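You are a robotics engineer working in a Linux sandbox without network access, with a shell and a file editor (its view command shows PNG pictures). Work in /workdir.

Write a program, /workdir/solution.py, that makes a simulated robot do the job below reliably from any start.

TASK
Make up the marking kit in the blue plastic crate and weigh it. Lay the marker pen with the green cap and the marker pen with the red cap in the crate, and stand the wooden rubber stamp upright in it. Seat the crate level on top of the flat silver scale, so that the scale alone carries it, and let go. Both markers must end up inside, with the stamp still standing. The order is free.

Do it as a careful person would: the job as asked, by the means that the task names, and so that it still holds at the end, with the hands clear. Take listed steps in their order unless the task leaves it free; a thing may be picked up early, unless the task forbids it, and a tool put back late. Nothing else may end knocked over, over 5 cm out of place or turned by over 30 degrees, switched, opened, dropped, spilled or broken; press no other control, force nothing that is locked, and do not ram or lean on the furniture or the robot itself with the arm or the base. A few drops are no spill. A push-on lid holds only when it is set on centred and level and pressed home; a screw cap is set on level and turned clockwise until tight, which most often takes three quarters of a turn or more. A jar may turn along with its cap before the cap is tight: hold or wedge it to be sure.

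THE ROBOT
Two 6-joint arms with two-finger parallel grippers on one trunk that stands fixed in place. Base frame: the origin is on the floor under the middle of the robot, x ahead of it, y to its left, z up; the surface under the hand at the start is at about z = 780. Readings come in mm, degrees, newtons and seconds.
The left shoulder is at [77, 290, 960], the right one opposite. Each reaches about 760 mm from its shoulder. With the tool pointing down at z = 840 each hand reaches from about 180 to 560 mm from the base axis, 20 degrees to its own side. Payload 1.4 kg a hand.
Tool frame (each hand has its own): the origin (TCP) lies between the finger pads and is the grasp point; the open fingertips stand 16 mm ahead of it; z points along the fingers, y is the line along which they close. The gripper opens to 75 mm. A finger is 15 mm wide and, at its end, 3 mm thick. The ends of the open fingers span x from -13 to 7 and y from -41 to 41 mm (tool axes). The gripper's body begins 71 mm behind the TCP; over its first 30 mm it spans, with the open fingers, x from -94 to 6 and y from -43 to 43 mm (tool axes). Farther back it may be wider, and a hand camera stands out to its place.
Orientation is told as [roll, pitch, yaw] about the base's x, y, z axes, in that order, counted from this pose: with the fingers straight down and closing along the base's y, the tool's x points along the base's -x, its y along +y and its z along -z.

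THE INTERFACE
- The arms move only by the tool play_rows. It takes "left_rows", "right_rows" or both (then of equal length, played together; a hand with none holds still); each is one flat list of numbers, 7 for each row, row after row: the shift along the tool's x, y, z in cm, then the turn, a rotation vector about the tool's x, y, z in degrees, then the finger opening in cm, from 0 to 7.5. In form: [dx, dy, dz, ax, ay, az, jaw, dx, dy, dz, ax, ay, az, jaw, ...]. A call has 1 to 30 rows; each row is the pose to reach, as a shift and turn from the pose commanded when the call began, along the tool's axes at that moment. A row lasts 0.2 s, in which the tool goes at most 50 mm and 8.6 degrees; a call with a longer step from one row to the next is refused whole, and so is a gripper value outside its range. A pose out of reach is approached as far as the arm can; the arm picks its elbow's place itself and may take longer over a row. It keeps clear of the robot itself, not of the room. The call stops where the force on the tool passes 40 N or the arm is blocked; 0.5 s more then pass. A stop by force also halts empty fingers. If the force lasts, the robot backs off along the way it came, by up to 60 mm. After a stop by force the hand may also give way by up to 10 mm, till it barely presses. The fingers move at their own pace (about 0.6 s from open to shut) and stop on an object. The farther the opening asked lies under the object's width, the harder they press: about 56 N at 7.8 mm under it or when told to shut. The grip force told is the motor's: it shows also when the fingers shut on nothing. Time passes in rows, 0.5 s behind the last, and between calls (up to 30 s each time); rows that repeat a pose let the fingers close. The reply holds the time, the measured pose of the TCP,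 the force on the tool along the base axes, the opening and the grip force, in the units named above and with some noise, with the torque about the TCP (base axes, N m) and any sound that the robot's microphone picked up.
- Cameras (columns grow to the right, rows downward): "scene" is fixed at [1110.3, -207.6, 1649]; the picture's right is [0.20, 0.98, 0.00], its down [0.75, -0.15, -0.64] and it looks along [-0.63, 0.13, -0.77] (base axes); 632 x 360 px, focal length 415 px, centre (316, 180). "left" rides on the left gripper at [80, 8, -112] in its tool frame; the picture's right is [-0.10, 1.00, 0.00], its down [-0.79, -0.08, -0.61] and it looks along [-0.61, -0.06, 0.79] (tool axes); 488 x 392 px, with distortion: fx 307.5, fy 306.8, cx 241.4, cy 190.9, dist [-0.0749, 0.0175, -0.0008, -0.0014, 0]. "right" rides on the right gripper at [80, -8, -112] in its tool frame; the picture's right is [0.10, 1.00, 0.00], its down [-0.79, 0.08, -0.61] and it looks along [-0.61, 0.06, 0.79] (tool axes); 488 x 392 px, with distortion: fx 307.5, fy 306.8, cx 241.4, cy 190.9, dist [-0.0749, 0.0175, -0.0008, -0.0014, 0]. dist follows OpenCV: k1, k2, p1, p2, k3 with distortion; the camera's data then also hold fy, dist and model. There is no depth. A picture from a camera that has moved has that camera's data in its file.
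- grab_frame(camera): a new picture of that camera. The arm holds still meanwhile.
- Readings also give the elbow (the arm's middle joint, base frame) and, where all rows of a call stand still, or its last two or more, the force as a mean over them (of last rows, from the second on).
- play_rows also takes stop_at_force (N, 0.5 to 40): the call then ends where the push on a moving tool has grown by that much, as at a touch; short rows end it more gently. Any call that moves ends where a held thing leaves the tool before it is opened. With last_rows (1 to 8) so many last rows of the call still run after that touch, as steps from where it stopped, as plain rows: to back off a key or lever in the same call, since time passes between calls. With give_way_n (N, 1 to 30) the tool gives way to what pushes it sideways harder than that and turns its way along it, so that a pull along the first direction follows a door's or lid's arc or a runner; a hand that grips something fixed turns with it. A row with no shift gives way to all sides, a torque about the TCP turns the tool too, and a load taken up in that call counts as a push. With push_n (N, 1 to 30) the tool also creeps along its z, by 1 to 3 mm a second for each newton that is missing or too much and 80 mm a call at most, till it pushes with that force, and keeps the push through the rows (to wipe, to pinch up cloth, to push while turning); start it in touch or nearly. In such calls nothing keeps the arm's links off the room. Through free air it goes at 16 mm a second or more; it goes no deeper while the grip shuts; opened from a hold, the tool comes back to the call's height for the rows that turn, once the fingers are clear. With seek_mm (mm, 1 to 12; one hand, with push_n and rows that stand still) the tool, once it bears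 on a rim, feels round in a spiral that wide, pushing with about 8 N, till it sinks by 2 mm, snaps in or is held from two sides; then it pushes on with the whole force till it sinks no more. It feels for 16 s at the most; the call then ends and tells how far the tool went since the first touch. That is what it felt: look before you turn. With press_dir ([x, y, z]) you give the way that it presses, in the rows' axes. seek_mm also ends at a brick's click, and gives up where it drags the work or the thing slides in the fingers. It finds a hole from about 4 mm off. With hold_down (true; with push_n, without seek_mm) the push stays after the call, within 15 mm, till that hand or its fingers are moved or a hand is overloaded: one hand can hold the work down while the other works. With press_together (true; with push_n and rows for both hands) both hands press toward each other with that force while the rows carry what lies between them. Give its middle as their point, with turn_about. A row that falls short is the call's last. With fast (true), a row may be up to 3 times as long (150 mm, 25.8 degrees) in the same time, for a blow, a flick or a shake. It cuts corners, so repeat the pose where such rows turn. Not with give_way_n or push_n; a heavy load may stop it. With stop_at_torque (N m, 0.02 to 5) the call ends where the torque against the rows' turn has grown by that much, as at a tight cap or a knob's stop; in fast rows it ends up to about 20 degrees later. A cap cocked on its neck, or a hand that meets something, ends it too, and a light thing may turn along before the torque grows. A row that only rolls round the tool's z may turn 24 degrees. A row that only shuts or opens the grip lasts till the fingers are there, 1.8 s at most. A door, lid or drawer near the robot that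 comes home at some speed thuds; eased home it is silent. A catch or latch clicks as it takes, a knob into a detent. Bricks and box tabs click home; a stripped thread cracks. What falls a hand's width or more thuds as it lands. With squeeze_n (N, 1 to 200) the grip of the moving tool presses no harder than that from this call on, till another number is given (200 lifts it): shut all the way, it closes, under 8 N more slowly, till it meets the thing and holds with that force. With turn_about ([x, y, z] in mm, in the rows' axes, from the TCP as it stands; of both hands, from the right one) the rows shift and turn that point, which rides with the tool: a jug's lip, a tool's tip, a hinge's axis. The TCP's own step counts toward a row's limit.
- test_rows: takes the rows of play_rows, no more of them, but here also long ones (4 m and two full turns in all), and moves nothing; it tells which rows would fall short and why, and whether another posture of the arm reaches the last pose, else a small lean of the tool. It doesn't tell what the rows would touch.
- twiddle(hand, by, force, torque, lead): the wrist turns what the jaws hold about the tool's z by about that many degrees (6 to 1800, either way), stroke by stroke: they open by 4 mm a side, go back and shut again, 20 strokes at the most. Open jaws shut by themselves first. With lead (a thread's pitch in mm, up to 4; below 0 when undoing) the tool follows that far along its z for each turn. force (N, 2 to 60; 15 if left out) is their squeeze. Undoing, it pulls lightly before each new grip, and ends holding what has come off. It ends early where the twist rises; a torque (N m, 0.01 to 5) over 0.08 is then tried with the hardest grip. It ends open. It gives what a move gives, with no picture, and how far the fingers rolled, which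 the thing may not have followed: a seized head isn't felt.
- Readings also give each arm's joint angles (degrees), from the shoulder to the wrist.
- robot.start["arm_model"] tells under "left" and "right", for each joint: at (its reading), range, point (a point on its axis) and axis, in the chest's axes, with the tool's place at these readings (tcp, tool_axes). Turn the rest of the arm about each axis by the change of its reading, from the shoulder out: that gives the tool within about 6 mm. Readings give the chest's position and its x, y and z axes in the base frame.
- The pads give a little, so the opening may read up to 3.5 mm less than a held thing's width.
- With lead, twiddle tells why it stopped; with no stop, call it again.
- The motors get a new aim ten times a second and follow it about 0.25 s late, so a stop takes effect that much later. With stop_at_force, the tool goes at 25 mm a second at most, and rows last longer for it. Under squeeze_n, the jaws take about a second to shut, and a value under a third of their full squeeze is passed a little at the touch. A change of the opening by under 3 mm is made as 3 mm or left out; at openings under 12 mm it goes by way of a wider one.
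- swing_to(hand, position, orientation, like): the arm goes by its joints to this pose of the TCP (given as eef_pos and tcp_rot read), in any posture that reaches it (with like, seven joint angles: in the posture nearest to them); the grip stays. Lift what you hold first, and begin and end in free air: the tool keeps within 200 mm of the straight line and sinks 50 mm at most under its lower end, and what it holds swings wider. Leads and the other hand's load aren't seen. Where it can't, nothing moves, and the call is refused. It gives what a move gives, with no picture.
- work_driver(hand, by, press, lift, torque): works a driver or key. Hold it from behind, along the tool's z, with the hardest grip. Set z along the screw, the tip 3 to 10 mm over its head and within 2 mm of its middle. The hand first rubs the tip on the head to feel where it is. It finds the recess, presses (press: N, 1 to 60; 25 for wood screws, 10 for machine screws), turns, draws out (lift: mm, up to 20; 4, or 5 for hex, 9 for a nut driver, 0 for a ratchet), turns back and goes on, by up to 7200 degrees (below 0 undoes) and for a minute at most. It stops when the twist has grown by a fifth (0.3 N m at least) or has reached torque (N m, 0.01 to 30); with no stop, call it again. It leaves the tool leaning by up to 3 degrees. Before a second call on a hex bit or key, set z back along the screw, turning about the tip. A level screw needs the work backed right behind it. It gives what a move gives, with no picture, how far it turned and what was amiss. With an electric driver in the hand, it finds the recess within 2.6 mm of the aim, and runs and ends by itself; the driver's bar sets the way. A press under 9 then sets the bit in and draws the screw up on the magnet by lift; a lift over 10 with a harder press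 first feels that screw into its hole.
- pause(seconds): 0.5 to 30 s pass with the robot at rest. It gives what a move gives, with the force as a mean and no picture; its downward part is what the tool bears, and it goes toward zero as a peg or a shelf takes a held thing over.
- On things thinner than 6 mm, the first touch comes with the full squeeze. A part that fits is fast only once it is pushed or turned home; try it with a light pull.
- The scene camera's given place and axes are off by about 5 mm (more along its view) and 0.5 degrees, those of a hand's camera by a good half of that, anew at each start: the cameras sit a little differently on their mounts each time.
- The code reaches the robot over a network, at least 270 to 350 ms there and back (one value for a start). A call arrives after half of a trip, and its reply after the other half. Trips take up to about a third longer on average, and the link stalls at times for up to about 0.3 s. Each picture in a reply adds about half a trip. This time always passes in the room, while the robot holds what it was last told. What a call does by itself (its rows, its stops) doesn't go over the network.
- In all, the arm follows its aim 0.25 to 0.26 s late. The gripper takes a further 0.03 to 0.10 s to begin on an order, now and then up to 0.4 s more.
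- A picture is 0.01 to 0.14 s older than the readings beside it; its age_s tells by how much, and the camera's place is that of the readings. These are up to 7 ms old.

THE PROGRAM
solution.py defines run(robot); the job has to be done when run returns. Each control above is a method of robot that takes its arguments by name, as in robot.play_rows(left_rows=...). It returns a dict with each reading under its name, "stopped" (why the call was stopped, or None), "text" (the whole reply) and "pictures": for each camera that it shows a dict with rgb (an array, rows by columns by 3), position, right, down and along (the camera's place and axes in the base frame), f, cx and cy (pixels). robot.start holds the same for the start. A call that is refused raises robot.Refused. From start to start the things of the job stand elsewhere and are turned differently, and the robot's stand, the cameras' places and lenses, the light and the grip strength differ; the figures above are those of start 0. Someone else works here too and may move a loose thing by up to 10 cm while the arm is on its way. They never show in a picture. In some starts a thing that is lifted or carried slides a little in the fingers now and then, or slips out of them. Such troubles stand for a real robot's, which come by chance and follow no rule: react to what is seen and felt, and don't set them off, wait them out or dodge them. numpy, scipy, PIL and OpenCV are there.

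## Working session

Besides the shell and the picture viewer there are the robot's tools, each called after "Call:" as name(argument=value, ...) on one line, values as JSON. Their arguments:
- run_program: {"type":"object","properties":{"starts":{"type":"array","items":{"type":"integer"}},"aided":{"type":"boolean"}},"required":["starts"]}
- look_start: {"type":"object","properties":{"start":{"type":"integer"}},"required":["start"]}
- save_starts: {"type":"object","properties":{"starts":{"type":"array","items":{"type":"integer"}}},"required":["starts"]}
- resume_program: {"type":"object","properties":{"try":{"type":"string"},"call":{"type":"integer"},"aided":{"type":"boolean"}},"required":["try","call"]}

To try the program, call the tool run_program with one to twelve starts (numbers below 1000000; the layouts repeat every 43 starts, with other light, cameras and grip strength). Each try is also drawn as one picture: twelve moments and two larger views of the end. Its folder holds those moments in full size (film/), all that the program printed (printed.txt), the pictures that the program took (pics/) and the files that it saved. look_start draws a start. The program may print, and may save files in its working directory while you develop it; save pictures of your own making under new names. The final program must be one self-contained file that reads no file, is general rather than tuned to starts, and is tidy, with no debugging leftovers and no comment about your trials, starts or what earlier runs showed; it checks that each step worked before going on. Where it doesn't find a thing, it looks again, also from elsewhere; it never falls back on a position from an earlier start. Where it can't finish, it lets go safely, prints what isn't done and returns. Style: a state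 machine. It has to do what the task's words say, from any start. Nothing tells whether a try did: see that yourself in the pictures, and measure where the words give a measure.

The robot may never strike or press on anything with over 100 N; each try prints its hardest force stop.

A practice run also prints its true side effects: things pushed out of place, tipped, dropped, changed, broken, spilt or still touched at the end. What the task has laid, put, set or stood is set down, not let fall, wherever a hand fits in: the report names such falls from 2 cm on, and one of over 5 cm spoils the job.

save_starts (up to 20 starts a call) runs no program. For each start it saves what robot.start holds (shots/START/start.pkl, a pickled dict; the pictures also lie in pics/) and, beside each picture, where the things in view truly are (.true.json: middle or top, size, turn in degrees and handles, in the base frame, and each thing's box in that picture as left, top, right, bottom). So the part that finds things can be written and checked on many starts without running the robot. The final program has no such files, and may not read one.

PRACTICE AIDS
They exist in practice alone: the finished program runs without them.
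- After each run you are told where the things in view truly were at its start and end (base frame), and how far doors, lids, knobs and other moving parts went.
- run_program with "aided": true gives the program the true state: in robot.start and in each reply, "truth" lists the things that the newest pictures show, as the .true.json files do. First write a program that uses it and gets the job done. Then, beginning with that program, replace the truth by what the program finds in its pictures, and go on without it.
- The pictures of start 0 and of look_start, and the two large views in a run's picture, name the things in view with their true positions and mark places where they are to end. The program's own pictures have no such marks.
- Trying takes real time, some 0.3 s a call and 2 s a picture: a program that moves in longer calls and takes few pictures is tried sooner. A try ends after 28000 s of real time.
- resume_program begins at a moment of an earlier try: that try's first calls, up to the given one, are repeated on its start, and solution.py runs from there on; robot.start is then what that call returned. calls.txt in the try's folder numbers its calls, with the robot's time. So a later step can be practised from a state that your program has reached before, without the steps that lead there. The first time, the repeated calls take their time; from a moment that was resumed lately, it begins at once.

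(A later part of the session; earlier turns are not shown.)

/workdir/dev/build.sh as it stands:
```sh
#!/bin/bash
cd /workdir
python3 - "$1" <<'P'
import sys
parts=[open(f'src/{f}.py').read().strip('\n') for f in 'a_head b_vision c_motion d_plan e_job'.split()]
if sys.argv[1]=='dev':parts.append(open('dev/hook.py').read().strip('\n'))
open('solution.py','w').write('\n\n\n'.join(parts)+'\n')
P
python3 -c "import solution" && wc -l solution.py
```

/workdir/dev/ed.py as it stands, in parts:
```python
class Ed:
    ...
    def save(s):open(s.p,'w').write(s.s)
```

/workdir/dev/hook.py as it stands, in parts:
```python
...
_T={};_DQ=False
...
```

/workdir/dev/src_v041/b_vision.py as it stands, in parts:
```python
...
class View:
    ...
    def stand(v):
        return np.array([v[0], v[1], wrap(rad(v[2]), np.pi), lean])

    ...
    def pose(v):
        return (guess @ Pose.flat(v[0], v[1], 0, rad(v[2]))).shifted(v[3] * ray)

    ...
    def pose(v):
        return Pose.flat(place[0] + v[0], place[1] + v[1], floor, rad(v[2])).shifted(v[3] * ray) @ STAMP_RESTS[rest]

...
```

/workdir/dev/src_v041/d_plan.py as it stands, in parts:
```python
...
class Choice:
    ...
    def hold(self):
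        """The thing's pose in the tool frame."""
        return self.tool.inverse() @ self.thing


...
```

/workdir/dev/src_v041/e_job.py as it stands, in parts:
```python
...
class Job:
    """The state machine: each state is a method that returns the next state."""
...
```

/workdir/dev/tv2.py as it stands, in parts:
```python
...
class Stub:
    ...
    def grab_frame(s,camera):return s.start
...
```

View /workdir/runs/041_start7010/film.png

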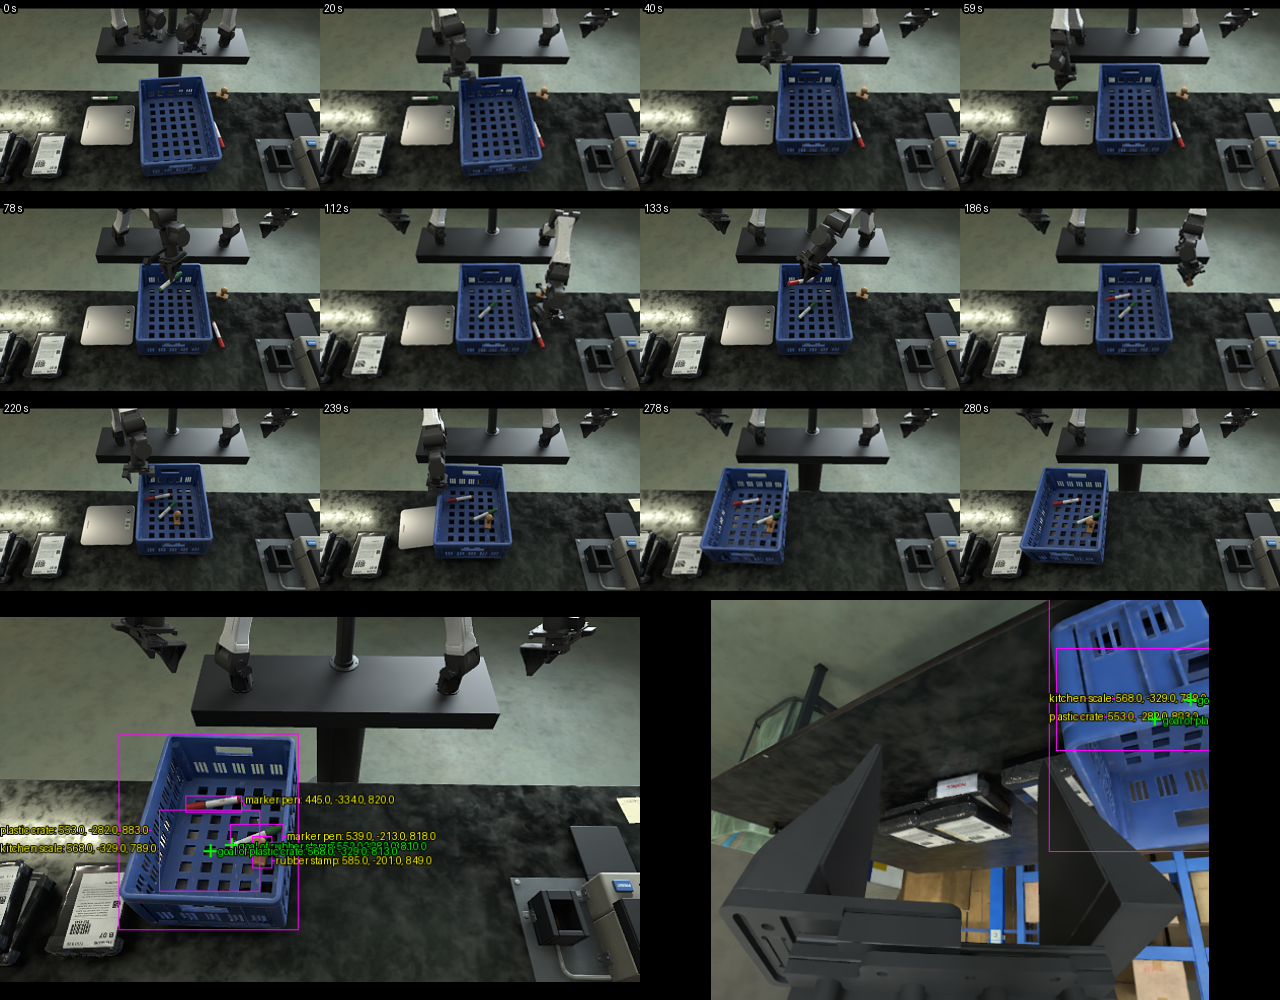

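View /workdir/runs/041_start7000/film.png

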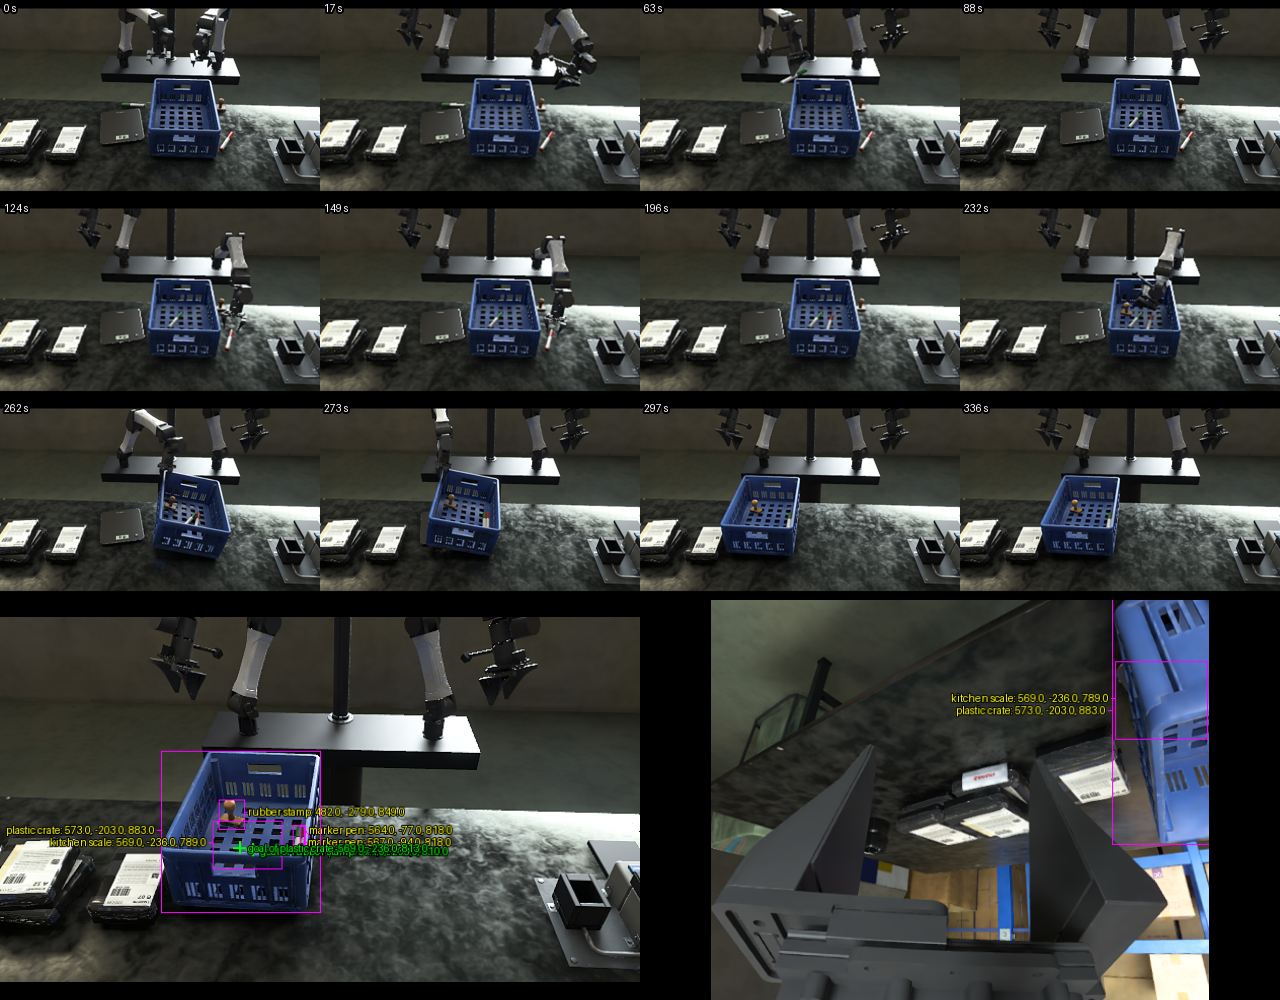

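```bash
cd /workdir; dev/build.sh dev; sed -n 313,412p src/d_plan.py
```

```text
1859 solution.py
             + ((yaw - yaw_now) / rad(12)) ** 2 + excess(24 - crate_gap(stands, parcels), 7)
             + excess(60 - support_margin(scale, stands[:, :2]), 8))
    return stands[costs.argmin()]


def drawn_stand(stand, seat, share):
    """The crate's stand, with its right side raised, at a share of the way to its seat."""
    between = stand + share * (seat - stand)
    between[3] = np.interp(np.linalg.norm(seat[:2] - between[:2]), [0, 70], [SEAT_LEAN, DRAW_LEAN])
    return between


def overreach(stands, loads):
    """How far crate stands lie beyond the easy reach of the arms for their loads, which are (side, thing)."""
    return np.max([np.linalg.norm(stands[..., :2] - shoulder(side)[:2], axis=-1) - thing.reach
                   for side, thing in loads], axis=0)


def stand_within_reach(stand, loads, fixtures, near_edge):
    """A stand nearer to the robot, that the crate can be slid to without meeting anything or crowding its loads."""
    dx, dy, yaw = grid(np.arange(-200, 1, 10), np.arange(-40, 61, 10), [0, -stand[2] / 2, -stand[2]]).T
    stands = stand + np.stack([dx, dy, yaw, 0 * yaw], -1)

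    def room(boxes):
        return np.min([crate_gap(stand + share * (stands - stand), boxes) for share in (0.4, 0.7, 1)], 0)

    costs = (excess(overreach(stands, loads) + 15, 20) + (dx / 150) ** 2 + (dy / 40) ** 2
             + (stands[:, 2] / rad(12)) ** 2 + excess(near_edge + 80 - stands[:, 0], 5)
             + excess(35 - room(fixtures), 8))
    for _, thing in loads:
        if thing.in_crate is None:
            free, free_now = room([thing.box()]), crate_gap(stand[None], [thing.box()])[0]
            costs += excess(65 - free, 18) + excess(min(50, free_now) - free, 3)
    return stands[costs.argmin()]


def wall_retreat(axes):
    """The shift that takes open fingers, with these axes, off a wall of the crate."""
    return -70 * unit(axes[..., 2] - UP)


def plan_crate_grip(side, stand, seat, scale, boxes):
    """The tool's pose on the right wall, in the crate's frame, that serves for the whole way to the seat."""
    along, pitch, depth = grid(np.arange(-160, 41, 10), rad(np.arange(-60, -4, 5)), [18, 25, 32]).T
    local_axes = tool_axes(0 * pitch, 0 * pitch, pitch)
    local = np.stack([along, np.full_like(along, CRATE_WALL / 2 - CRATE_HALF[1]), CRATE_HEIGHT - depth], -1)
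    balls = hand_balls(side, WIDE_OPEN)
    middles = local[:, None] + balls[:, :3] @ np.swapaxes(local_axes, 1, 2)
    free = gaps(middles, balls[:, 3], crate_walls(Pose(np.zeros(3)))).min(-1)
    costs = np.where(free > 2, (along / 90) ** 2 + ((depth - 28) / 12) ** 2 + 3 * ramp(free, 18, 0) ** 2, np.inf)
    for crate in (crate_pose(stand, scale), crate_pose(seat, scale)):
        axes = crate.R @ local_axes
        costs += rate(side, crate.to_base(local), axes, wall_retreat(axes), boxes, TABLE, WIDE_OPEN)
    for share in (0, 0.5, 1):
        crate = crate_pose(drawn_stand(stand, seat, share), scale)
        costs += rate(side, crate.to_base(local), crate.R @ local_axes, 12 * UP, boxes, TABLE, CRATE_WALL)
    i = costs.argmin()
    return Choice(costs[i], Pose(local[i], local_axes[i]))


def astray(stand):
    """Whether the crate stands too far off, or too much askew, to be taken by its wall."""
    return stand[0] > 780 or abs(stand[2]) > rad(16)


def tow_course(stand, corner, scale, boxes):
    """The cost and first stroke of the best straight pull at a corner that trails the crate to beside the scale."""
    step, friction_radius = 30.0, 130.0
    headings = stand[2] + np.arctan2(corner[1], corner[0]) + rad(np.arange(-70, 71, 10))
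    steps = step * turn('z', headings)[:, :, 0]
    hooks, yaws, crowding, costs = crate_pose(stand).to_base(corner), np.full_like(headings, stand[2]), 0, []
    for _ in range(16):
        yaws = yaws + np.cross(turn('z', yaws) @ corner, steps)[:, 2] / (corner @ corner + friction_radius ** 2)
        hooks = hooks + steps
        x, y, _ = (hooks - turn('z', yaws) @ corner).T
        crowding = crowding + excess(45 - crate_gap(np.stack([x, y, yaws], -1), boxes), 40)
        costs.append(crowding + excess(x - 640, 60) + ((y - scale.p[1] - 300) / 50) ** 2 + (yaws / rad(10)) ** 2)
    count, best = np.unravel_index(np.argmin(costs), np.shape(costs))
    return np.min(costs), np.clip(count + 1, 2, 4) * steps[best]


def plan_tow(stand, scale, boxes):
    """The arm, the pose of its shut fingers hooked over the rim in a corner, and the stroke that tows the crate."""
    crate, best = crate_pose(stand), (None, Choice(), None)
    walls = crate_walls(crate)
    beyond, swing, pitch = grid([25, 32, 40, 50], rad(np.arange(-30, 31, 10)), rad(np.arange(-70, -9, 3))).T
    on_rim = np.stack([np.full_like(beyond, 6), 0 * beyond, FINGERTIP - beyond], -1)
    for signs in grid([-1, 1], [-1, 1]):
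        corner = at_height(signs * (CRATE_HALF - 20), 0)
        course, stroke = tow_course(stand, corner, scale, boxes)
        axes = tool_axes(stand[2] + np.arctan2(*-signs[::-1]) + swing, 0 * pitch, pitch)
        places = crate.to_base(corner + CRATE_HEIGHT * UP) - (axes @ on_rim[..., None])[..., 0]
        for side in SIDES:
            costs = (course + ((40 - beyond * np.cos(pitch)) / 8) ** 2 + (swing / rad(15)) ** 2
                     + rate(side, places + 20 * UP, axes, wall_retreat(axes), boxes + walls, TABLE, 0.0, room=15)
                     + rate(side, places, axes, stroke, boxes, TABLE, 0.0))
            i = costs.argmin()
            if costs[i] < best[1].cost:
                best = (side, Choice(costs[i], Pose(places[i], axes[i])), stroke)
    return best
```

Call:
run_program(starts=[7010,7012,7013,7014,7015,7016,7017,7018,7019,7020,7021,7022], aided=true)

```text
start 7010: the program ran to its end; ended at 323 s after 149 calls; force stops 0; side effects: none; picture: runs/042_start7010/film.png
truly, at the start (base frame, mm): marker pen middle [407.0, -358.0, 789.0], turned 91.0 degrees; route crate top [589.0, -1.0, 792.0], turned -175.0 degrees; marker pen middle [603.0, 206.0, 789.0], turned 12.0 degrees; rubber stamp middle [383.0, 258.0, 819.0], turned 69.0 degrees; plastic crate middle [589.0, -1.0, 865.0], turned -175.0 degrees; kitchen scale middle [560.0, -312.0, 789.0], turned -179.0 degrees; kitchen scale tare button middle [490.0, -224.0, 799.0], slid to -0.0 (shut 0.0, open 2.0)
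truly, at the end (base frame, mm): marker pen middle [566.0, -279.0, 818.0], turned -42.0 degrees; route crate top [561.0, -294.0, 810.0], turned 179.0 degrees; marker pen middle [462.0, -358.0, 819.0], turned -76.0 degrees; rubber stamp middle [601.0, -246.0, 849.0], turned -1.0 degrees; plastic crate middle [562.0, -294.0, 883.0], turned 179.0 degrees; kitchen scale middle [560.0, -312.0, 789.0], turned -179.0 degrees
truly, parts that move: kitchen scale tare button slides from 0 (shut) to 2 (open) mm: -0 at the start, -0 to 2 on the way, 2 at the end; left charging contact slides from 0 (shut) to 2 (open) mm: -0 at the start, -0 to -0 on the way, -0 at the end; print key slides from 0 (shut) to 3 (open) mm: -0 at the start, -0 to -0 on the way, -0 at the end
Done: the packed crate is seated on the scale.
calls 149 pics 40 clock 322.7 setbacks 0

start 7012: the program ran to its end; ended at 350 s after 162 calls; force stops 0; side effects: none; picture: runs/042_start7012/film.png
truly, at the start (base frame, mm): marker pen middle [423.0, -257.0, 789.0], turned -44.0 degrees; route crate top [576.0, 2.0, 792.0], turned 0.0 degrees; marker pen middle [772.0, 311.0, 789.0], turned -79.0 degrees; rubber stamp middle [426.0, 348.0, 819.0], turned 111.0 degrees; plastic crate middle [576.0, 2.0, 865.0], turned 0.0 degrees; kitchen scale middle [671.0, -290.0, 789.0], turned 89.0 degrees
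truly, at the end (base frame, mm): marker pen middle [683.0, -234.0, 818.0], turned 140.0 degrees; route crate top [663.0, -270.0, 810.0], turned 0.0 degrees; marker pen middle [571.0, -284.0, 819.0], turned -108.0 degrees; rubber stamp middle [745.0, -231.0, 849.0], turned -167.0 degrees; plastic crate middle [663.0, -270.0, 883.0], turned 0.0 degrees; kitchen scale middle [671.0, -290.0, 789.0], turned 89.0 degrees
truly, parts that move: kitchen scale tare button slides from 0 (shut) to 2 (open) mm: -0 at the start, -0 to -0 on the way, -0 at the end; print key slides from 0 (shut) to 3 (open) mm: -0 at the start, -0 to -0 on the way, -0 at the end; printer lid turns from 0 (shut) to 105 (open) degrees: -0 at the start, -0 to -0 on the way, -0 at the end
Done: the packed crate is seated on the scale.
calls 162 pics 41 clock 349.9 setbacks 0

start 7013: the program ran to its end; ended at 297 s after 146 calls; force stops 0; side effects: none; picture: runs/042_start7013/film.png
truly, at the start (base frame, mm): marker pen middle [351.0, -249.0, 789.0], turned -100.0 degrees; route crate top [608.0, 0.0, 792.0], turned 0.0 degrees; marker pen middle [635.0, 300.0, 789.0], turned -25.0 degrees; rubber stamp middle [417.0, 218.0, 819.0], turned -175.0 degrees; plastic crate middle [608.0, 0.0, 865.0], turned 0.0 degrees; kitchen scale middle [608.0, -270.0, 789.0], turned 90.0 degrees; kitchen scale tare button middle [698.0, -202.0, 799.0], slid to -0.0 (shut 0.0, open 2.0)
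truly, at the end (base frame, mm): marker pen middle [601.0, -224.0, 818.0], turned 134.0 degrees; route crate top [608.0, -254.0, 810.0], turned -1.0 degrees; marker pen middle [501.0, -302.0, 819.0], turned -75.0 degrees; rubber stamp middle [649.0, -216.0, 849.0], turned 179.0 degrees; plastic crate middle [607.0, -254.0, 883.0], turned -1.0 degrees; kitchen scale middle [608.0, -270.0, 789.0], turned 90.0 degrees
truly, parts that move: kitchen scale tare button slides from 0 (shut) to 2 (open) mm: -0 at the start, -0 to -0 on the way, -0 at the end
Done: the packed crate is seated on the scale.
calls 146 pics 40 clock 296.7 setbacks 0

start 7014: the program ran to its end; ended at 318 s after 145 calls; force stops 0; side effects: none; picture: runs/042_start7014/film.png
truly, at the start (base frame, mm): marker pen middle [473.0, -465.0, 789.0], turned 89.0 degrees; route crate top [693.0, -20.0, 792.0], turned -2.0 degrees; marker pen middle [698.0, 199.0, 789.0], turned -14.0 degrees; rubber stamp middle [543.0, 239.0, 819.0], turned -138.0 degrees; plastic crate middle [693.0, -20.0, 865.0], turned -2.0 degrees; kitchen scale middle [639.0, -380.0, 789.0], turned 88.0 degrees
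truly, at the end (base frame, mm): marker pen middle [634.0, -332.0, 818.0], turned -40.0 degrees; route crate top [620.0, -353.0, 810.0], turned -2.0 degrees; marker pen middle [524.0, -401.0, 819.0], turned -92.0 degrees; rubber stamp middle [638.0, -288.0, 849.0], turned 161.0 degrees; plastic crate middle [620.0, -353.0, 883.0], turned -2.0 degrees; kitchen scale middle [639.0, -380.0, 789.0], turned 88.0 degrees
truly, parts that move: kitchen scale tare button slides from 0 (shut) to 2 (open) mm: -0 at the start, -0 to 2 on the way, 2 at the end; print key slides from 0 (shut) to 3 (open) mm: -0 at the start, -0 to -0 on the way, -0 at the end
Done: the packed crate is seated on the scale.
calls 145 pics 41 clock 317.2 setbacks 0

start 7015: the program ran to its end; ended at 325 s after 138 calls; force stops 0; side effects: none; picture: runs/042_start7015/film.png
truly, at the start (base frame, mm): marker pen middle [375.0, -203.0, 789.0], turned 109.0 degrees; route crate top [566.0, 106.0, 792.0], turned 0.0 degrees; marker pen middle [600.0, 325.0, 789.0], turned 0.0 degrees; rubber stamp middle [513.0, 422.0, 819.0], turned 103.0 degrees; plastic crate middle [566.0, 106.0, 865.0], turned 0.0 degrees; kitchen scale middle [579.0, -199.0, 789.0], turned 75.0 degrees
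truly, at the end (base frame, mm): marker pen middle [601.0, -154.0, 818.0], turned 152.0 degrees; route crate top [585.0, -185.0, 810.0], turned 0.0 degrees; marker pen middle [517.0, -203.0, 820.0], turned -59.0 degrees; rubber stamp middle [662.0, -105.0, 849.0], turned -164.0 degrees; plastic crate middle [585.0, -185.0, 883.0], turned 0.0 degrees; kitchen scale middle [579.0, -199.0, 789.0], turned 75.0 degrees
truly, parts that move: kitchen scale tare button slides from 0 (shut) to 2 (open) mm: -0 at the start, -0 to -0 on the way, -0 at the end; print key slides from 0 (shut) to 3 (open) mm: -0 at the start, -0 to -0 on the way, -0 at the end; printer lid turns from 0 (shut) to 105 (open) degrees: -0 at the start, -0 to -0 on the way, -0 at the end
Done: the packed crate is seated on the scale.
calls 138 pics 37 clock 324.1 setbacks 0

start 7016: the program ran to its end; ended at 343 s after 156 calls; force stops 0; side effects: none; picture: runs/042_start7016/film.png
truly, at the start (base frame, mm): marker pen middle [421.0, -329.0, 789.0], turned -146.0 degrees; route crate top [628.0, -76.0, 792.0], turned -177.0 degrees; marker pen middle [743.0, 193.0, 789.0], turned -105.0 degrees; rubber stamp middle [436.0, 157.0, 819.0], turned -57.0 degrees; plastic crate middle [628.0, -76.0, 865.0], turned -177.0 degrees; kitchen scale middle [648.0, -393.0, 789.0], turned -76.0 degrees
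truly, at the end (base frame, mm): marker pen middle [632.0, -393.0, 819.0], turned 119.0 degrees; route crate top [641.0, -378.0, 810.0], turned 178.0 degrees; marker pen middle [553.0, -367.0, 818.0], turned -74.0 degrees; rubber stamp middle [709.0, -323.0, 849.0], turned 2.0 degrees; plastic crate middle [641.0, -378.0, 883.0], turned 178.0 degrees; kitchen scale middle [648.0, -393.0, 789.0], turned -76.0 degrees
truly, parts that move: kitchen scale tare button slides from 0 (shut) to 2 (open) mm: -0 at the start, -0 to -0 on the way, -0 at the end
Done: the packed crate is seated on the scale.
calls 156 pics 41 clock 342.6 setbacks 0

start 7017: the program ran to its end; ended at 262 s after 121 calls; force stops 0; side effects: none; picture: runs/042_start7017/film.png
truly, at the start (base frame, mm): marker pen middle [384.0, -144.0, 789.0], turned -115.0 degrees; route crate top [510.0, 103.0, 792.0], turned 0.0 degrees; marker pen middle [562.0, 291.0, 789.0], turned -179.0 degrees; rubber stamp middle [333.0, 426.0, 819.0], turned 171.0 degrees; plastic crate middle [510.0, 103.0, 865.0], turned 0.0 degrees; kitchen scale middle [562.0, -213.0, 789.0], turned 91.0 degrees; wrapped parcel middle [665.0, -427.0, 812.0], turned -89.0 degrees
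truly, at the end (base frame, mm): marker pen middle [546.0, -174.0, 818.0], turned -160.0 degrees; route crate top [562.0, -175.0, 810.0], turned 0.0 degrees; marker pen middle [457.0, -151.0, 820.0], turned -105.0 degrees; rubber stamp middle [547.0, -131.0, 849.0], turned 60.0 degrees; plastic crate middle [562.0, -175.0, 883.0], turned 0.0 degrees; kitchen scale middle [562.0, -213.0, 789.0], turned 91.0 degrees
truly, parts that move: kitchen scale tare button slides from 0 (shut) to 2 (open) mm: -0 at the start, -0 to -0 on the way, -0 at the end; left charging contact slides from 0 (shut) to 2 (open) mm: -0 at the start, -0 to -0 on the way, -0 at the end; printer lid turns from 0 (shut) to 105 (open) degrees: -0 at the start, -0 to -0 on the way, -0 at the end
Done: the packed crate is seated on the scale.
calls 121 pics 33 clock 261.6 setbacks 0

start 7018: the program ran to its end; ended at 246 s after 118 calls; force stops 0; side effects: none; picture: runs/042_start7018/film.png
truly, at the start (base frame, mm): marker pen middle [380.0, -239.0, 789.0], turned -68.0 degrees; route crate top [560.0, 102.0, 792.0], turned 0.0 degrees; marker pen middle [600.0, 332.0, 789.0], turned 0.0 degrees; rubber stamp middle [561.0, 410.0, 819.0], turned -91.0 degrees; plastic crate middle [560.0, 102.0, 865.0], turned 0.0 degrees; kitchen scale middle [665.0, -215.0, 789.0], turned 84.0 degrees
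truly, at the end (base frame, mm): marker pen middle [636.0, -192.0, 818.0], turned 149.0 degrees; route crate top [651.0, -183.0, 810.0], turned -1.0 degrees; marker pen middle [545.0, -205.0, 820.0], turned -81.0 degrees; rubber stamp middle [646.0, -138.0, 849.0], turned -136.0 degrees; plastic crate middle [651.0, -183.0, 883.0], turned -1.0 degrees; kitchen scale middle [665.0, -215.0, 789.0], turned 84.0 degrees
truly, parts that move: kitchen scale tare button slides from 0 (shut) to 2 (open) mm: -0 at the start, -0 to 2 on the way, 2 at the end; left charging contact slides from 0 (shut) to 2 (open) mm: -0 at the start, -0 to -0 on the way, -0 at the end; print key slides from 0 (shut) to 3 (open) mm: -0 at the start, -0 to -0 on the way, -0 at the end; printer lid turns from 0 (shut) to 105 (open) degrees: -0 at the start, -0 to -0 on the way, -0 at the end
Done: the packed crate is seated on the scale.
calls 118 pics 33 clock 245.0 setbacks 0

start 7019: the program ran to its end; ended at 380 s after 164 calls; force stops 0; side effects: none; picture: runs/042_start7019/film.png
truly, at the start (base frame, mm): marker pen middle [503.0, -394.0, 789.0], turned 111.0 degrees; route crate top [726.0, 15.0, 792.0], turned -170.0 degrees; marker pen middle [691.0, 248.0, 789.0], turned 24.0 degrees; rubber stamp middle [694.0, 349.0, 819.0], turned -27.0 degrees; plastic crate middle [726.0, 15.0, 865.0], turned -170.0 degrees; kitchen scale middle [768.0, -288.0, 789.0], turned 90.0 degrees
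truly, at the end (base frame, mm): marker pen middle [764.0, -188.0, 818.0], turned -39.0 degrees; route crate top [747.0, -274.0, 810.0], turned -180.0 degrees; marker pen middle [650.0, -336.0, 819.0], turned -75.0 degrees; rubber stamp middle [799.0, -159.0, 849.0], turned -2.0 degrees; plastic crate middle [747.0, -274.0, 883.0], turned -180.0 degrees; kitchen scale middle [768.0, -288.0, 789.0], turned 90.0 degrees
truly, parts that move: print key slides from 0 (shut) to 3 (open) mm: -0 at the start, -0 to -0 on the way, -0 at the end; printer lid turns from 0 (shut) to 105 (open) degrees: -0 at the start, -0 to -0 on the way, -0 at the end; kitchen scale tare button slides from 0 (shut) to 2 (open) mm: -0 at the start, -0 to 2 on the way, 2 at the end
Setback in draw_crate: the right arm was stopped: out of reach
Done: the packed crate is seated on the scale.
calls 164 pics 43 clock 379.3 setbacks 1

start 7020: the program ran to its end; ended at 236 s after 115 calls; force stops 0; side effects: none; picture: runs/042_start7020/film.png
truly, at the start (base frame, mm): marker pen middle [340.0, -309.0, 789.0], turned -90.0 degrees; route crate top [510.0, -39.0, 792.0], turned 0.0 degrees; marker pen middle [574.0, 185.0, 789.0], turned 7.0 degrees; rubber stamp middle [510.0, 270.0, 819.0], turned -179.0 degrees; plastic crate middle [510.0, -39.0, 865.0], turned 0.0 degrees; kitchen scale middle [501.0, -342.0, 789.0], turned 13.0 degrees; kitchen scale tare button middle [588.0, -414.0, 799.0], slid to -0.0 (shut 0.0, open 2.0)
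truly, at the end (base frame, mm): marker pen middle [497.0, -297.0, 818.0], turned 142.0 degrees; route crate top [501.0, -313.0, 810.0], turned 1.0 degrees; marker pen middle [402.0, -350.0, 819.0], turned -69.0 degrees; rubber stamp middle [566.0, -306.0, 849.0], turned 169.0 degrees; plastic crate middle [501.0, -313.0, 883.0], turned 1.0 degrees; kitchen scale middle [501.0, -342.0, 789.0], turned 13.0 degrees
truly, parts that move: kitchen scale tare button slides from 0 (shut) to 2 (open) mm: -0 at the start, -0 to -0 on the way, -0 at the end; printer lid turns from 0 (shut) to 105 (open) degrees: -0 at the start, -0 to -0 on the way, -0 at the end
Done: the packed crate is seated on the scale.
calls 115 pics 32 clock 235.0 setbacks 0

start 7021: the program ran to its end; ended at 371 s after 158 calls; force stops 0; side effects: none; picture: runs/042_start7021/film.png
truly, at the start (base frame, mm): marker pen middle [405.0, -338.0, 789.0], turned -173.0 degrees; route crate top [697.0, 50.0, 792.0], turned 1.0 degrees; marker pen middle [717.0, 279.0, 789.0], turned -11.0 degrees; rubber stamp middle [461.0, 352.0, 819.0], turned 126.0 degrees; plastic crate middle [697.0, 50.0, 865.0], turned 1.0 degrees; kitchen scale middle [666.0, -293.0, 789.0], turned 82.0 degrees
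truly, at the end (base frame, mm): marker pen middle [643.0, -231.0, 820.0], turned -40.0 degrees; route crate top [644.0, -255.0, 810.0], turned -1.0 degrees; marker pen middle [696.0, -178.0, 818.0], turned 27.0 degrees; rubber stamp middle [727.0, -287.0, 849.0], turned 168.0 degrees; plastic crate middle [643.0, -255.0, 883.0], turned -1.0 degrees; kitchen scale middle [666.0, -293.0, 789.0], turned 82.0 degrees
truly, parts that move: kitchen scale tare button slides from 0 (shut) to 2 (open) mm: -0 at the start, -0 to -0 on the way, -0 at the end; print key slides from 0 (shut) to 3 (open) mm: -0 at the start, -0 to -0 on the way, -0 at the end; printer lid turns from 0 (shut) to 105 (open) degrees: -0 at the start, -0 to -0 on the way, -0 at the end
Done: the packed crate is seated on the scale.
calls 158 pics 44 clock 370.2 setbacks 0

start 7022: the program ran to its end; ended at 259 s after 120 calls; force stops 0; side effects: none; picture: runs/042_start7022/film.png
truly, at the start (base frame, mm): marker pen middle [397.0, -267.0, 789.0], turned -90.0 degrees; route crate top [560.0, 60.0, 792.0], turned 0.0 degrees; marker pen middle [650.0, 301.0, 789.0], turned -99.0 degrees; rubber stamp middle [489.0, 324.0, 819.0], turned -131.0 degrees; plastic crate middle [560.0, 60.0, 865.0], turned 0.0 degrees; kitchen scale middle [549.0, -229.0, 789.0], turned -93.0 degrees; kitchen scale tare button middle [455.0, -292.0, 799.0], slid to -0.0 (shut 0.0, open 2.0)
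truly, at the end (base frame, mm): marker pen middle [561.0, -222.0, 818.0], turned 122.0 degrees; route crate top [551.0, -219.0, 810.0], turned 1.0 degrees; marker pen middle [481.0, -193.0, 820.0], turned 81.0 degrees; rubber stamp middle [620.0, -178.0, 849.0], turned -170.0 degrees; plastic crate middle [551.0, -219.0, 883.0], turned 1.0 degrees; kitchen scale middle [549.0, -229.0, 789.0], turned -93.0 degrees
truly, parts that move: kitchen scale tare button slides from 0 (shut) to 2 (open) mm: -0 at the start, -0 to -0 on the way, -0 at the end; printer lid turns from 0 (shut) to 105 (open) degrees: -0 at the start, -0 to -0 on the way, -0 at the end
Done: the packed crate is seated on the scale.
calls 120 pics 32 clock 258.8 setbacks 0
```

```bash
cd /workdir; ls runs/041_start7010/pics/*scene.png | tail -14 | xargs -n1 basename | tr '\n' ' '; echo; tail -42 runs/041_start7010/calls.txt | cut -c1-150 | head -30; python - <<'E'
import glob
from PIL import Image,ImageDraw
fs=sorted(glob.glob('runs/041_start7010/pics/*scene.png'))[-13:-5]
M=Image.new('RGB',(4*480,2*420))
for k,f in enumerate(fs):
    im=Image.open(f).crop((130,80,370,290)).resize((480,420),Image.LANCZOS);ImageDraw.Draw(im).text((3,3),f[-13:],fill=(255,255,0));M.paste(im,(k%4*480,k//4*420))
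M.save('dev/v.png')
E
grep -A40 "^raise_crate" runs/042_start7010/log.txt | cut -c1-130 | head -40
```

```text
091_scene.png 108_scene.png 119_scene.png 122_scene.png 127_scene.png 129_scene.png 131_scene.png 133_scene.png 135_scene.png 137_scene.png 139_scene.png 141_scene.png 147_scene.png 155_scene.png 
89 198.0 s play_rows
90 199.5 s play_rows
91 202.6 s play_rows
92 202.9 s grab_frame
93 210.0 s play_rows
94 211.1 s swing_to
95 211.5 s grab_frame
96 215.3 s play_rows
97 219.6 s play_rows
98 219.9 s grab_frame
99 221.8 s play_rows
100 223.7 s play_rows
101 225.2 s play_rows
102 227.2 s play_rows
103 227.5 s grab_frame
104 231.5 s play_rows
105 231.8 s grab_frame
106 235.0 s play_rows
107 235.3 s grab_frame
108 238.5 s play_rows
109 238.8 s grab_frame
110 242.0 s play_rows
111 242.4 s grab_frame
112 245.8 s play_rows
113 246.1 s grab_frame
114 248.7 s play_rows
115 249.0 s grab_frame
116 251.8 s play_rows
117 252.2 s grab_frame
118 254.3 s play_rows
raise_crate #115 t=258 
   #116 r n=14 at [473 -129 978] off [1 5 -1] [4 -0 -1] F [-4 -5 -4] w 9.8
   #117 pic scene
   crate [502.7 -22.3 2.2 13.0] err [-5 -8 3] 0.2 tilt 12 scale [560 -312] stamp 12
draw_crate #117 t=262 
   #118 r n=10 at [490 -182 969] off [4 25 -14] [6 0 1] F [-3 2 -5] w 9.8
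   #119 pic scene
   crate [517.2 -68.0 3.7 13.0] err [-3 -7 7] 0.7 tilt 10 scale [560 -312] stamp 10
   #120 r n=10 at [503 -260 976] off [6 21 -20] [5 1 1] F [-1 3 -8] w 9.8
   #121 pic scene
   crate [533.7 -150.5 0.4 13.0] err [-5 -6 4] -0.6 tilt 11 scale [560 -312] stamp 11
   #122 r n=10 at [508 -342 985] off [1 14 -16] [3 1 2] F [-4 1 -7] w 9.8
   #123 pic scene
   crate [539.4 -233.9 -0.6 13.0] err [-5 -2 -1] -1.6 tilt 13 scale [560 -312] stamp 13
   #124 r n=10 at [519 -407 977] off [-2 23 -17] [4 2 3] F [-7 4 -8] w 9.8
   #125 pic scene
   crate [545.6 -288.3 1.9 9.1] err [-5 -4 -0] -1.1 tilt 9 scale [560 -312] stamp 9
   #126 r n=2 at [523 -414 976] off [-5 27 -17] [5 3 4] F [-3 3 -5] w 9.8
   #127 pic scene
   crate [548.2 -295.0 2.3 9.1] err [-6 -5 -0] 0.3 tilt 8 scale [560 -312] stamp 8
lower_crate #127 t=278 
   #128 r n=5 at [524 -423 968] off [-7 23 -13] [4 3 4] F [-14 4 -9] w 9.8
   #129 pic scene
   crate [548.2 -297.1 1.4 6.0] err [-8 -4 -2] 0.4 tilt 6 scale [560 -312] stamp 6
   #130 r n=6 at [522 -430 956] off [-10 20 -8] [4 3 4] F [-8 4 -4] w 9.8
   #131 pic scene
   crate [548.7 -296.5 0.6 3.0] err [-7 -4 -3] -0.4 tilt 3 scale [560 -312] stamp 3
   #132 r n=6 at [527 -437 946] off [-5 17 -2] [3 2 4] F [1 0 2] w 9.8
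   #133 pic scene
   crate [557.7 -297.3 0.0 0.0] err [-5 -4 -3] 0.0 tilt 1 scale [560 -312] stamp 1
   #134 r n=4 at [523 -438 941] off [-4 12 -0] [3 1 3] F [6 -3 4] w 10.1
   #135 pic scene
   crate [555.7 -297.3 -0.8 0.0] err [-6 -3 0] -0.8 tilt 0 scale [560 -312] stamp 0
   #136 r n=2 at [523 -436 941] off [-0 2 -0] [1 -0 0] F [-2 -0 -1] w 9.8
   #137 r n=2 at [522 -436 941] off [-0 1 -0] [1 -0 0] F [1 -1 -0] w 74.9
   #138 r n=7 at [509 -435 1005] off [-0 2 -5] [0 1 -0] F [-3 3 -2] w 74.9
survey #138 t=294 
   #139 r n=14 at [217 -430 1066] off [3 -0 2] [-0 -0 0] F [0 -2 -0] w 74.9
   #141 pic scene
   crate [556.0 -298.7 -0.8 0.0] err [-6 -5 0] 0.2 tilt 0
```

View /workdir/dev/v.png

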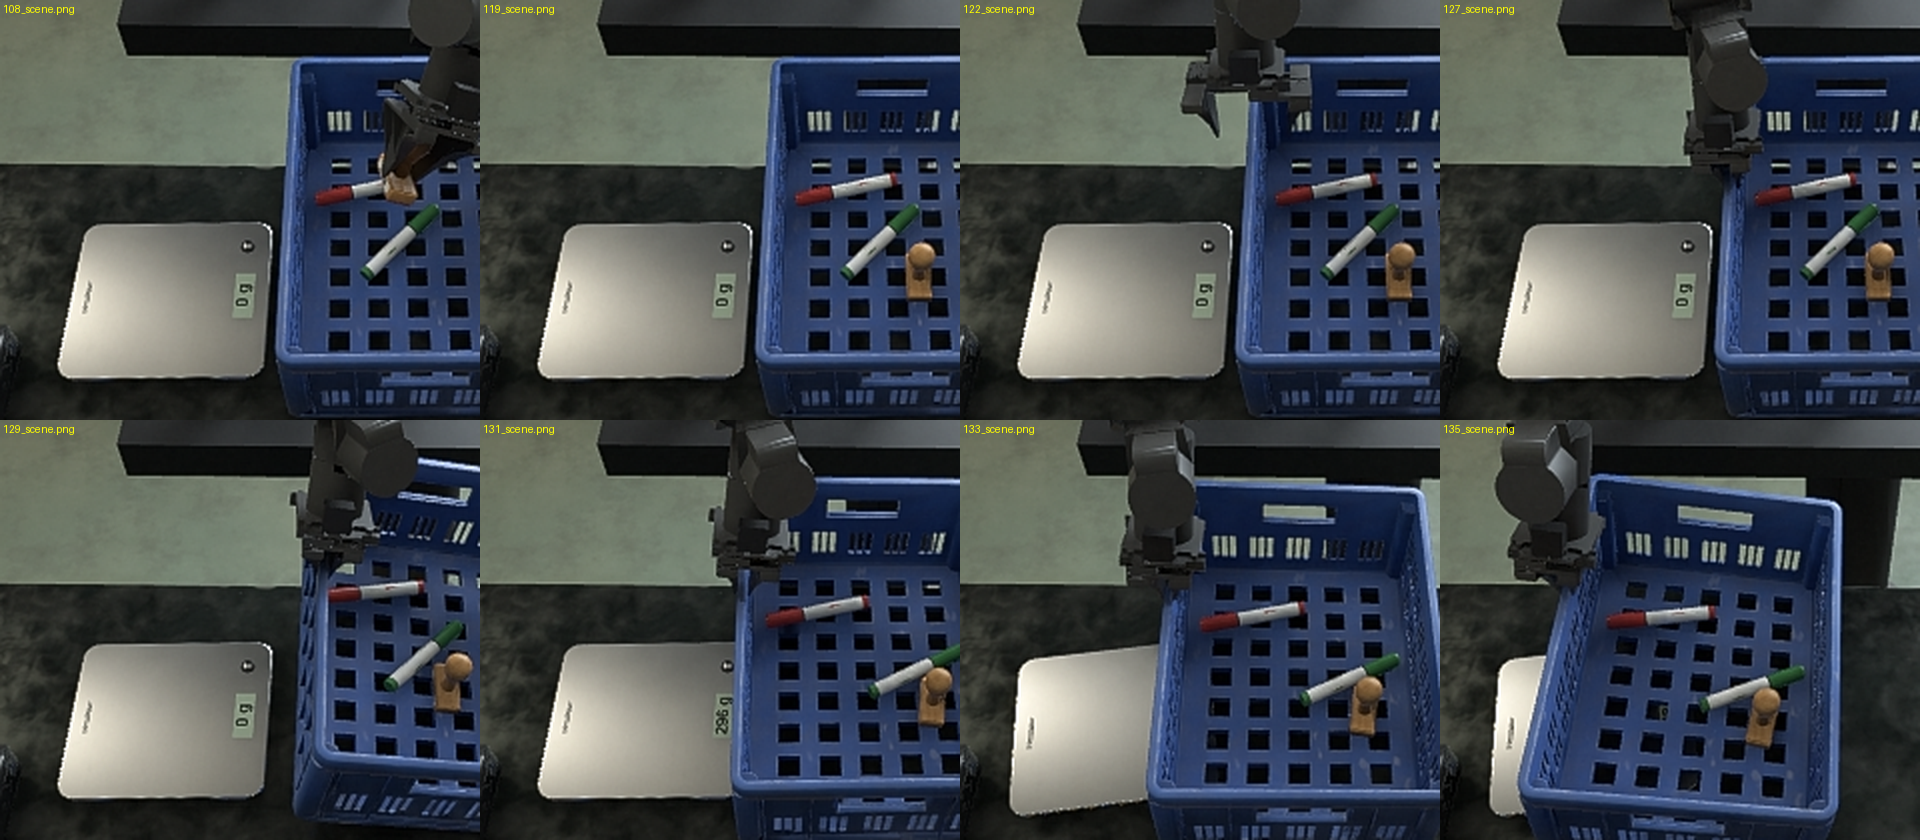

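```bash
cd /workdir; cat > solution.py <<'E'
def run(robot):
    s=robot.start
    print([s[k] for k in ('right_eef_pos','right_tcp_rot','right_gripper_width','right_ft_force')])
    r=robot.grab_frame(camera='scene')
    print([(t['name'],t.get('centre'),t.get('tilt'),t.get('yaw')) for t in r['truth'] if t['name']=='plastic crate'])
E
```

```text
(no output)
```

Call:
resume_program(try="runs/041_start7010", call=104, aided=true)

```text
start 7010: the program ran to its end; ended at 232 s after 1 calls; force stops 0; side effects: route crate is still touched; picture: runs/043_start7010/film.png
truly, at the start (base frame, mm): marker pen middle [407.0, -358.0, 789.0], turned 91.0 degrees; route crate top [589.0, -1.0, 792.0], turned -175.0 degrees; marker pen middle [603.0, 206.0, 789.0], turned 12.0 degrees; rubber stamp middle [383.0, 258.0, 819.0], turned 69.0 degrees; plastic crate middle [589.0, -1.0, 865.0], turned -175.0 degrees; kitchen scale middle [560.0, -312.0, 789.0], turned -179.0 degrees; kitchen scale tare button middle [490.0, -224.0, 799.0], slid to -0.0 (shut 0.0, open 2.0)
truly, at the end (base frame, mm): marker pen middle [489.0, 23.0, 822.0], turned 132.0 degrees; route crate top [505.0, -8.0, 821.0], turned -179.0 degrees; marker pen middle [402.0, -67.0, 842.0], turned -74.0 degrees; rubber stamp middle [533.0, 41.0, 851.0], turned 0.0 degrees; plastic crate middle [505.0, 7.0, 892.0], turned -179.0 degrees; kitchen scale middle [560.0, -312.0, 789.0], turned -179.0 degrees; kitchen scale tare button middle [490.0, -224.0, 799.0], slid to -0.0 (shut 0.0, open 2.0)
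truly, parts that move: kitchen scale tare button slides from 0 (shut) to 2 (open) mm: -0 at the start, -0 to -0 on the way, -0 at the end; left charging contact slides from 0 (shut) to 2 (open) mm: -0 at the start, -0 to -0 on the way, -0 at the end; print key slides from 0 (shut) to 3 (open) mm: -0 at the start, -0 to -0 on the way, -0 at the end
[[470.8, -126.2, 978.8], [-10.7, -24.1, 4.4], 9.8, [-8.9, -7.3, -6.6]]
[('plastic crate', [505.0, 7.0, 892.0], 12, -179.0)]
```

Call:
resume_program(try="runs/041_start7010", call=106, aided=true)

```text
start 7010: the program ran to its end; ended at 236 s after 1 calls; force stops 0; side effects: route crate is still touched; picture: runs/044_start7010/film.png
truly, at the start (base frame, mm): marker pen middle [407.0, -358.0, 789.0], turned 91.0 degrees; route crate top [589.0, -1.0, 792.0], turned -175.0 degrees; marker pen middle [603.0, 206.0, 789.0], turned 12.0 degrees; rubber stamp middle [383.0, 258.0, 819.0], turned 69.0 degrees; plastic crate middle [589.0, -1.0, 865.0], turned -175.0 degrees; kitchen scale middle [560.0, -312.0, 789.0], turned -179.0 degrees; kitchen scale tare button middle [490.0, -224.0, 799.0], slid to -0.0 (shut 0.0, open 2.0)
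truly, at the end (base frame, mm): marker pen middle [497.0, 15.0, 805.0], turned 120.0 degrees; route crate top [516.0, -52.0, 801.0], turned -177.0 degrees; marker pen middle [413.0, -113.0, 814.0], turned -73.0 degrees; rubber stamp middle [541.0, 33.0, 835.0], turned -5.0 degrees; plastic crate middle [516.0, -47.0, 874.0], turned -177.0 degrees; kitchen scale middle [560.0, -312.0, 789.0], turned -179.0 degrees; kitchen scale tare button middle [490.0, -224.0, 799.0], slid to -0.0 (shut 0.0, open 2.0)
truly, parts that move: kitchen scale tare button slides from 0 (shut) to 2 (open) mm: -0 at the start, -0 to -0 on the way, -0 at the end
[[484.7, -191.7, 969.6], [-11.3, -23.0, 4.9], 11.5, [5.5, 1.5, 0.1]]
[('plastic crate', [516.0, -47.0, 874.0], 4, -177.0)]
```

Call:
resume_program(try="runs/041_start7010", call=108, aided=true)

```text
start 7010: the program ran to its end; ended at 239 s after 1 calls; force stops 0; side effects: route crate is still touched; picture: runs/045_start7010/film.png
truly, at the start (base frame, mm): marker pen middle [407.0, -358.0, 789.0], turned 91.0 degrees; route crate top [589.0, -1.0, 792.0], turned -175.0 degrees; marker pen middle [603.0, 206.0, 789.0], turned 12.0 degrees; rubber stamp middle [383.0, 258.0, 819.0], turned 69.0 degrees; plastic crate middle [589.0, -1.0, 865.0], turned -175.0 degrees; kitchen scale middle [560.0, -312.0, 789.0], turned -179.0 degrees; kitchen scale tare button middle [490.0, -224.0, 799.0], slid to -0.0 (shut 0.0, open 2.0)
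truly, at the end (base frame, mm): marker pen middle [510.0, -44.0, 806.0], turned 120.0 degrees; route crate top [528.0, -111.0, 803.0], turned -178.0 degrees; marker pen middle [425.0, -170.0, 817.0], turned -74.0 degrees; rubber stamp middle [555.0, -26.0, 836.0], turned -6.0 degrees; plastic crate middle [528.0, -105.0, 876.0], turned -178.0 degrees; kitchen scale middle [568.0, -329.0, 789.0], turned -171.0 degrees; wrapped parcel middle [715.0, -547.0, 812.0], turned -89.0 degrees
truly, parts that move: kitchen scale tare button slides from 0 (shut) to 2 (open) mm: -0 at the start, -0 to -0 on the way, -0 at the end
[[494.3, -244.5, 973.3], [-5.9, -21.4, 1.6], 10.1, [-2.2, 1.9, -7.1]]
[('plastic crate', [528.0, -105.0, 876.0], 5, -178.0)]
```

```bash
cd /workdir; cat >> dev/hook.py <<'E'
import pickle as _pickle
_fc3=Job.find_crate
_H=[]
def _fc4(self,view,*a):
    before=None if self.stand is None else self.stand.copy()
    c=_fc3(self,view,*a)
    if a and 'crate' in _T:
        v=copy.copy(view);v.colour={'blue':view.colour['blue'].astype(np.float16)};v.light=v.light.astype(np.float16);v.peak=v.warmth=None
        d=dict(v.__dict__);d['pose']=(v.pose.p,v.pose.R)
        _H.append(dict(view=d,before=before,stand=self.stand.copy(),scale=(self.scale.p,self.scale.R),true=_T['crate'],tool=(self.arm.pose.p,self.arm.pose.R),hold=(self.hold.p,self.hold.R),width=self.arm.width,n=self.robot.n))
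        _pickle.dump(_H,open('held.pkl','wb'))
    return c
Job.find_crate=_fc4
E
dev/build.sh dev; tail -5 dev/hook.py >/dev/null; grep -n "def run" solution.py
```

```text
1872 solution.py
1217:    def run(self):
1767:def run(robot):
1857:def run(robot):
```

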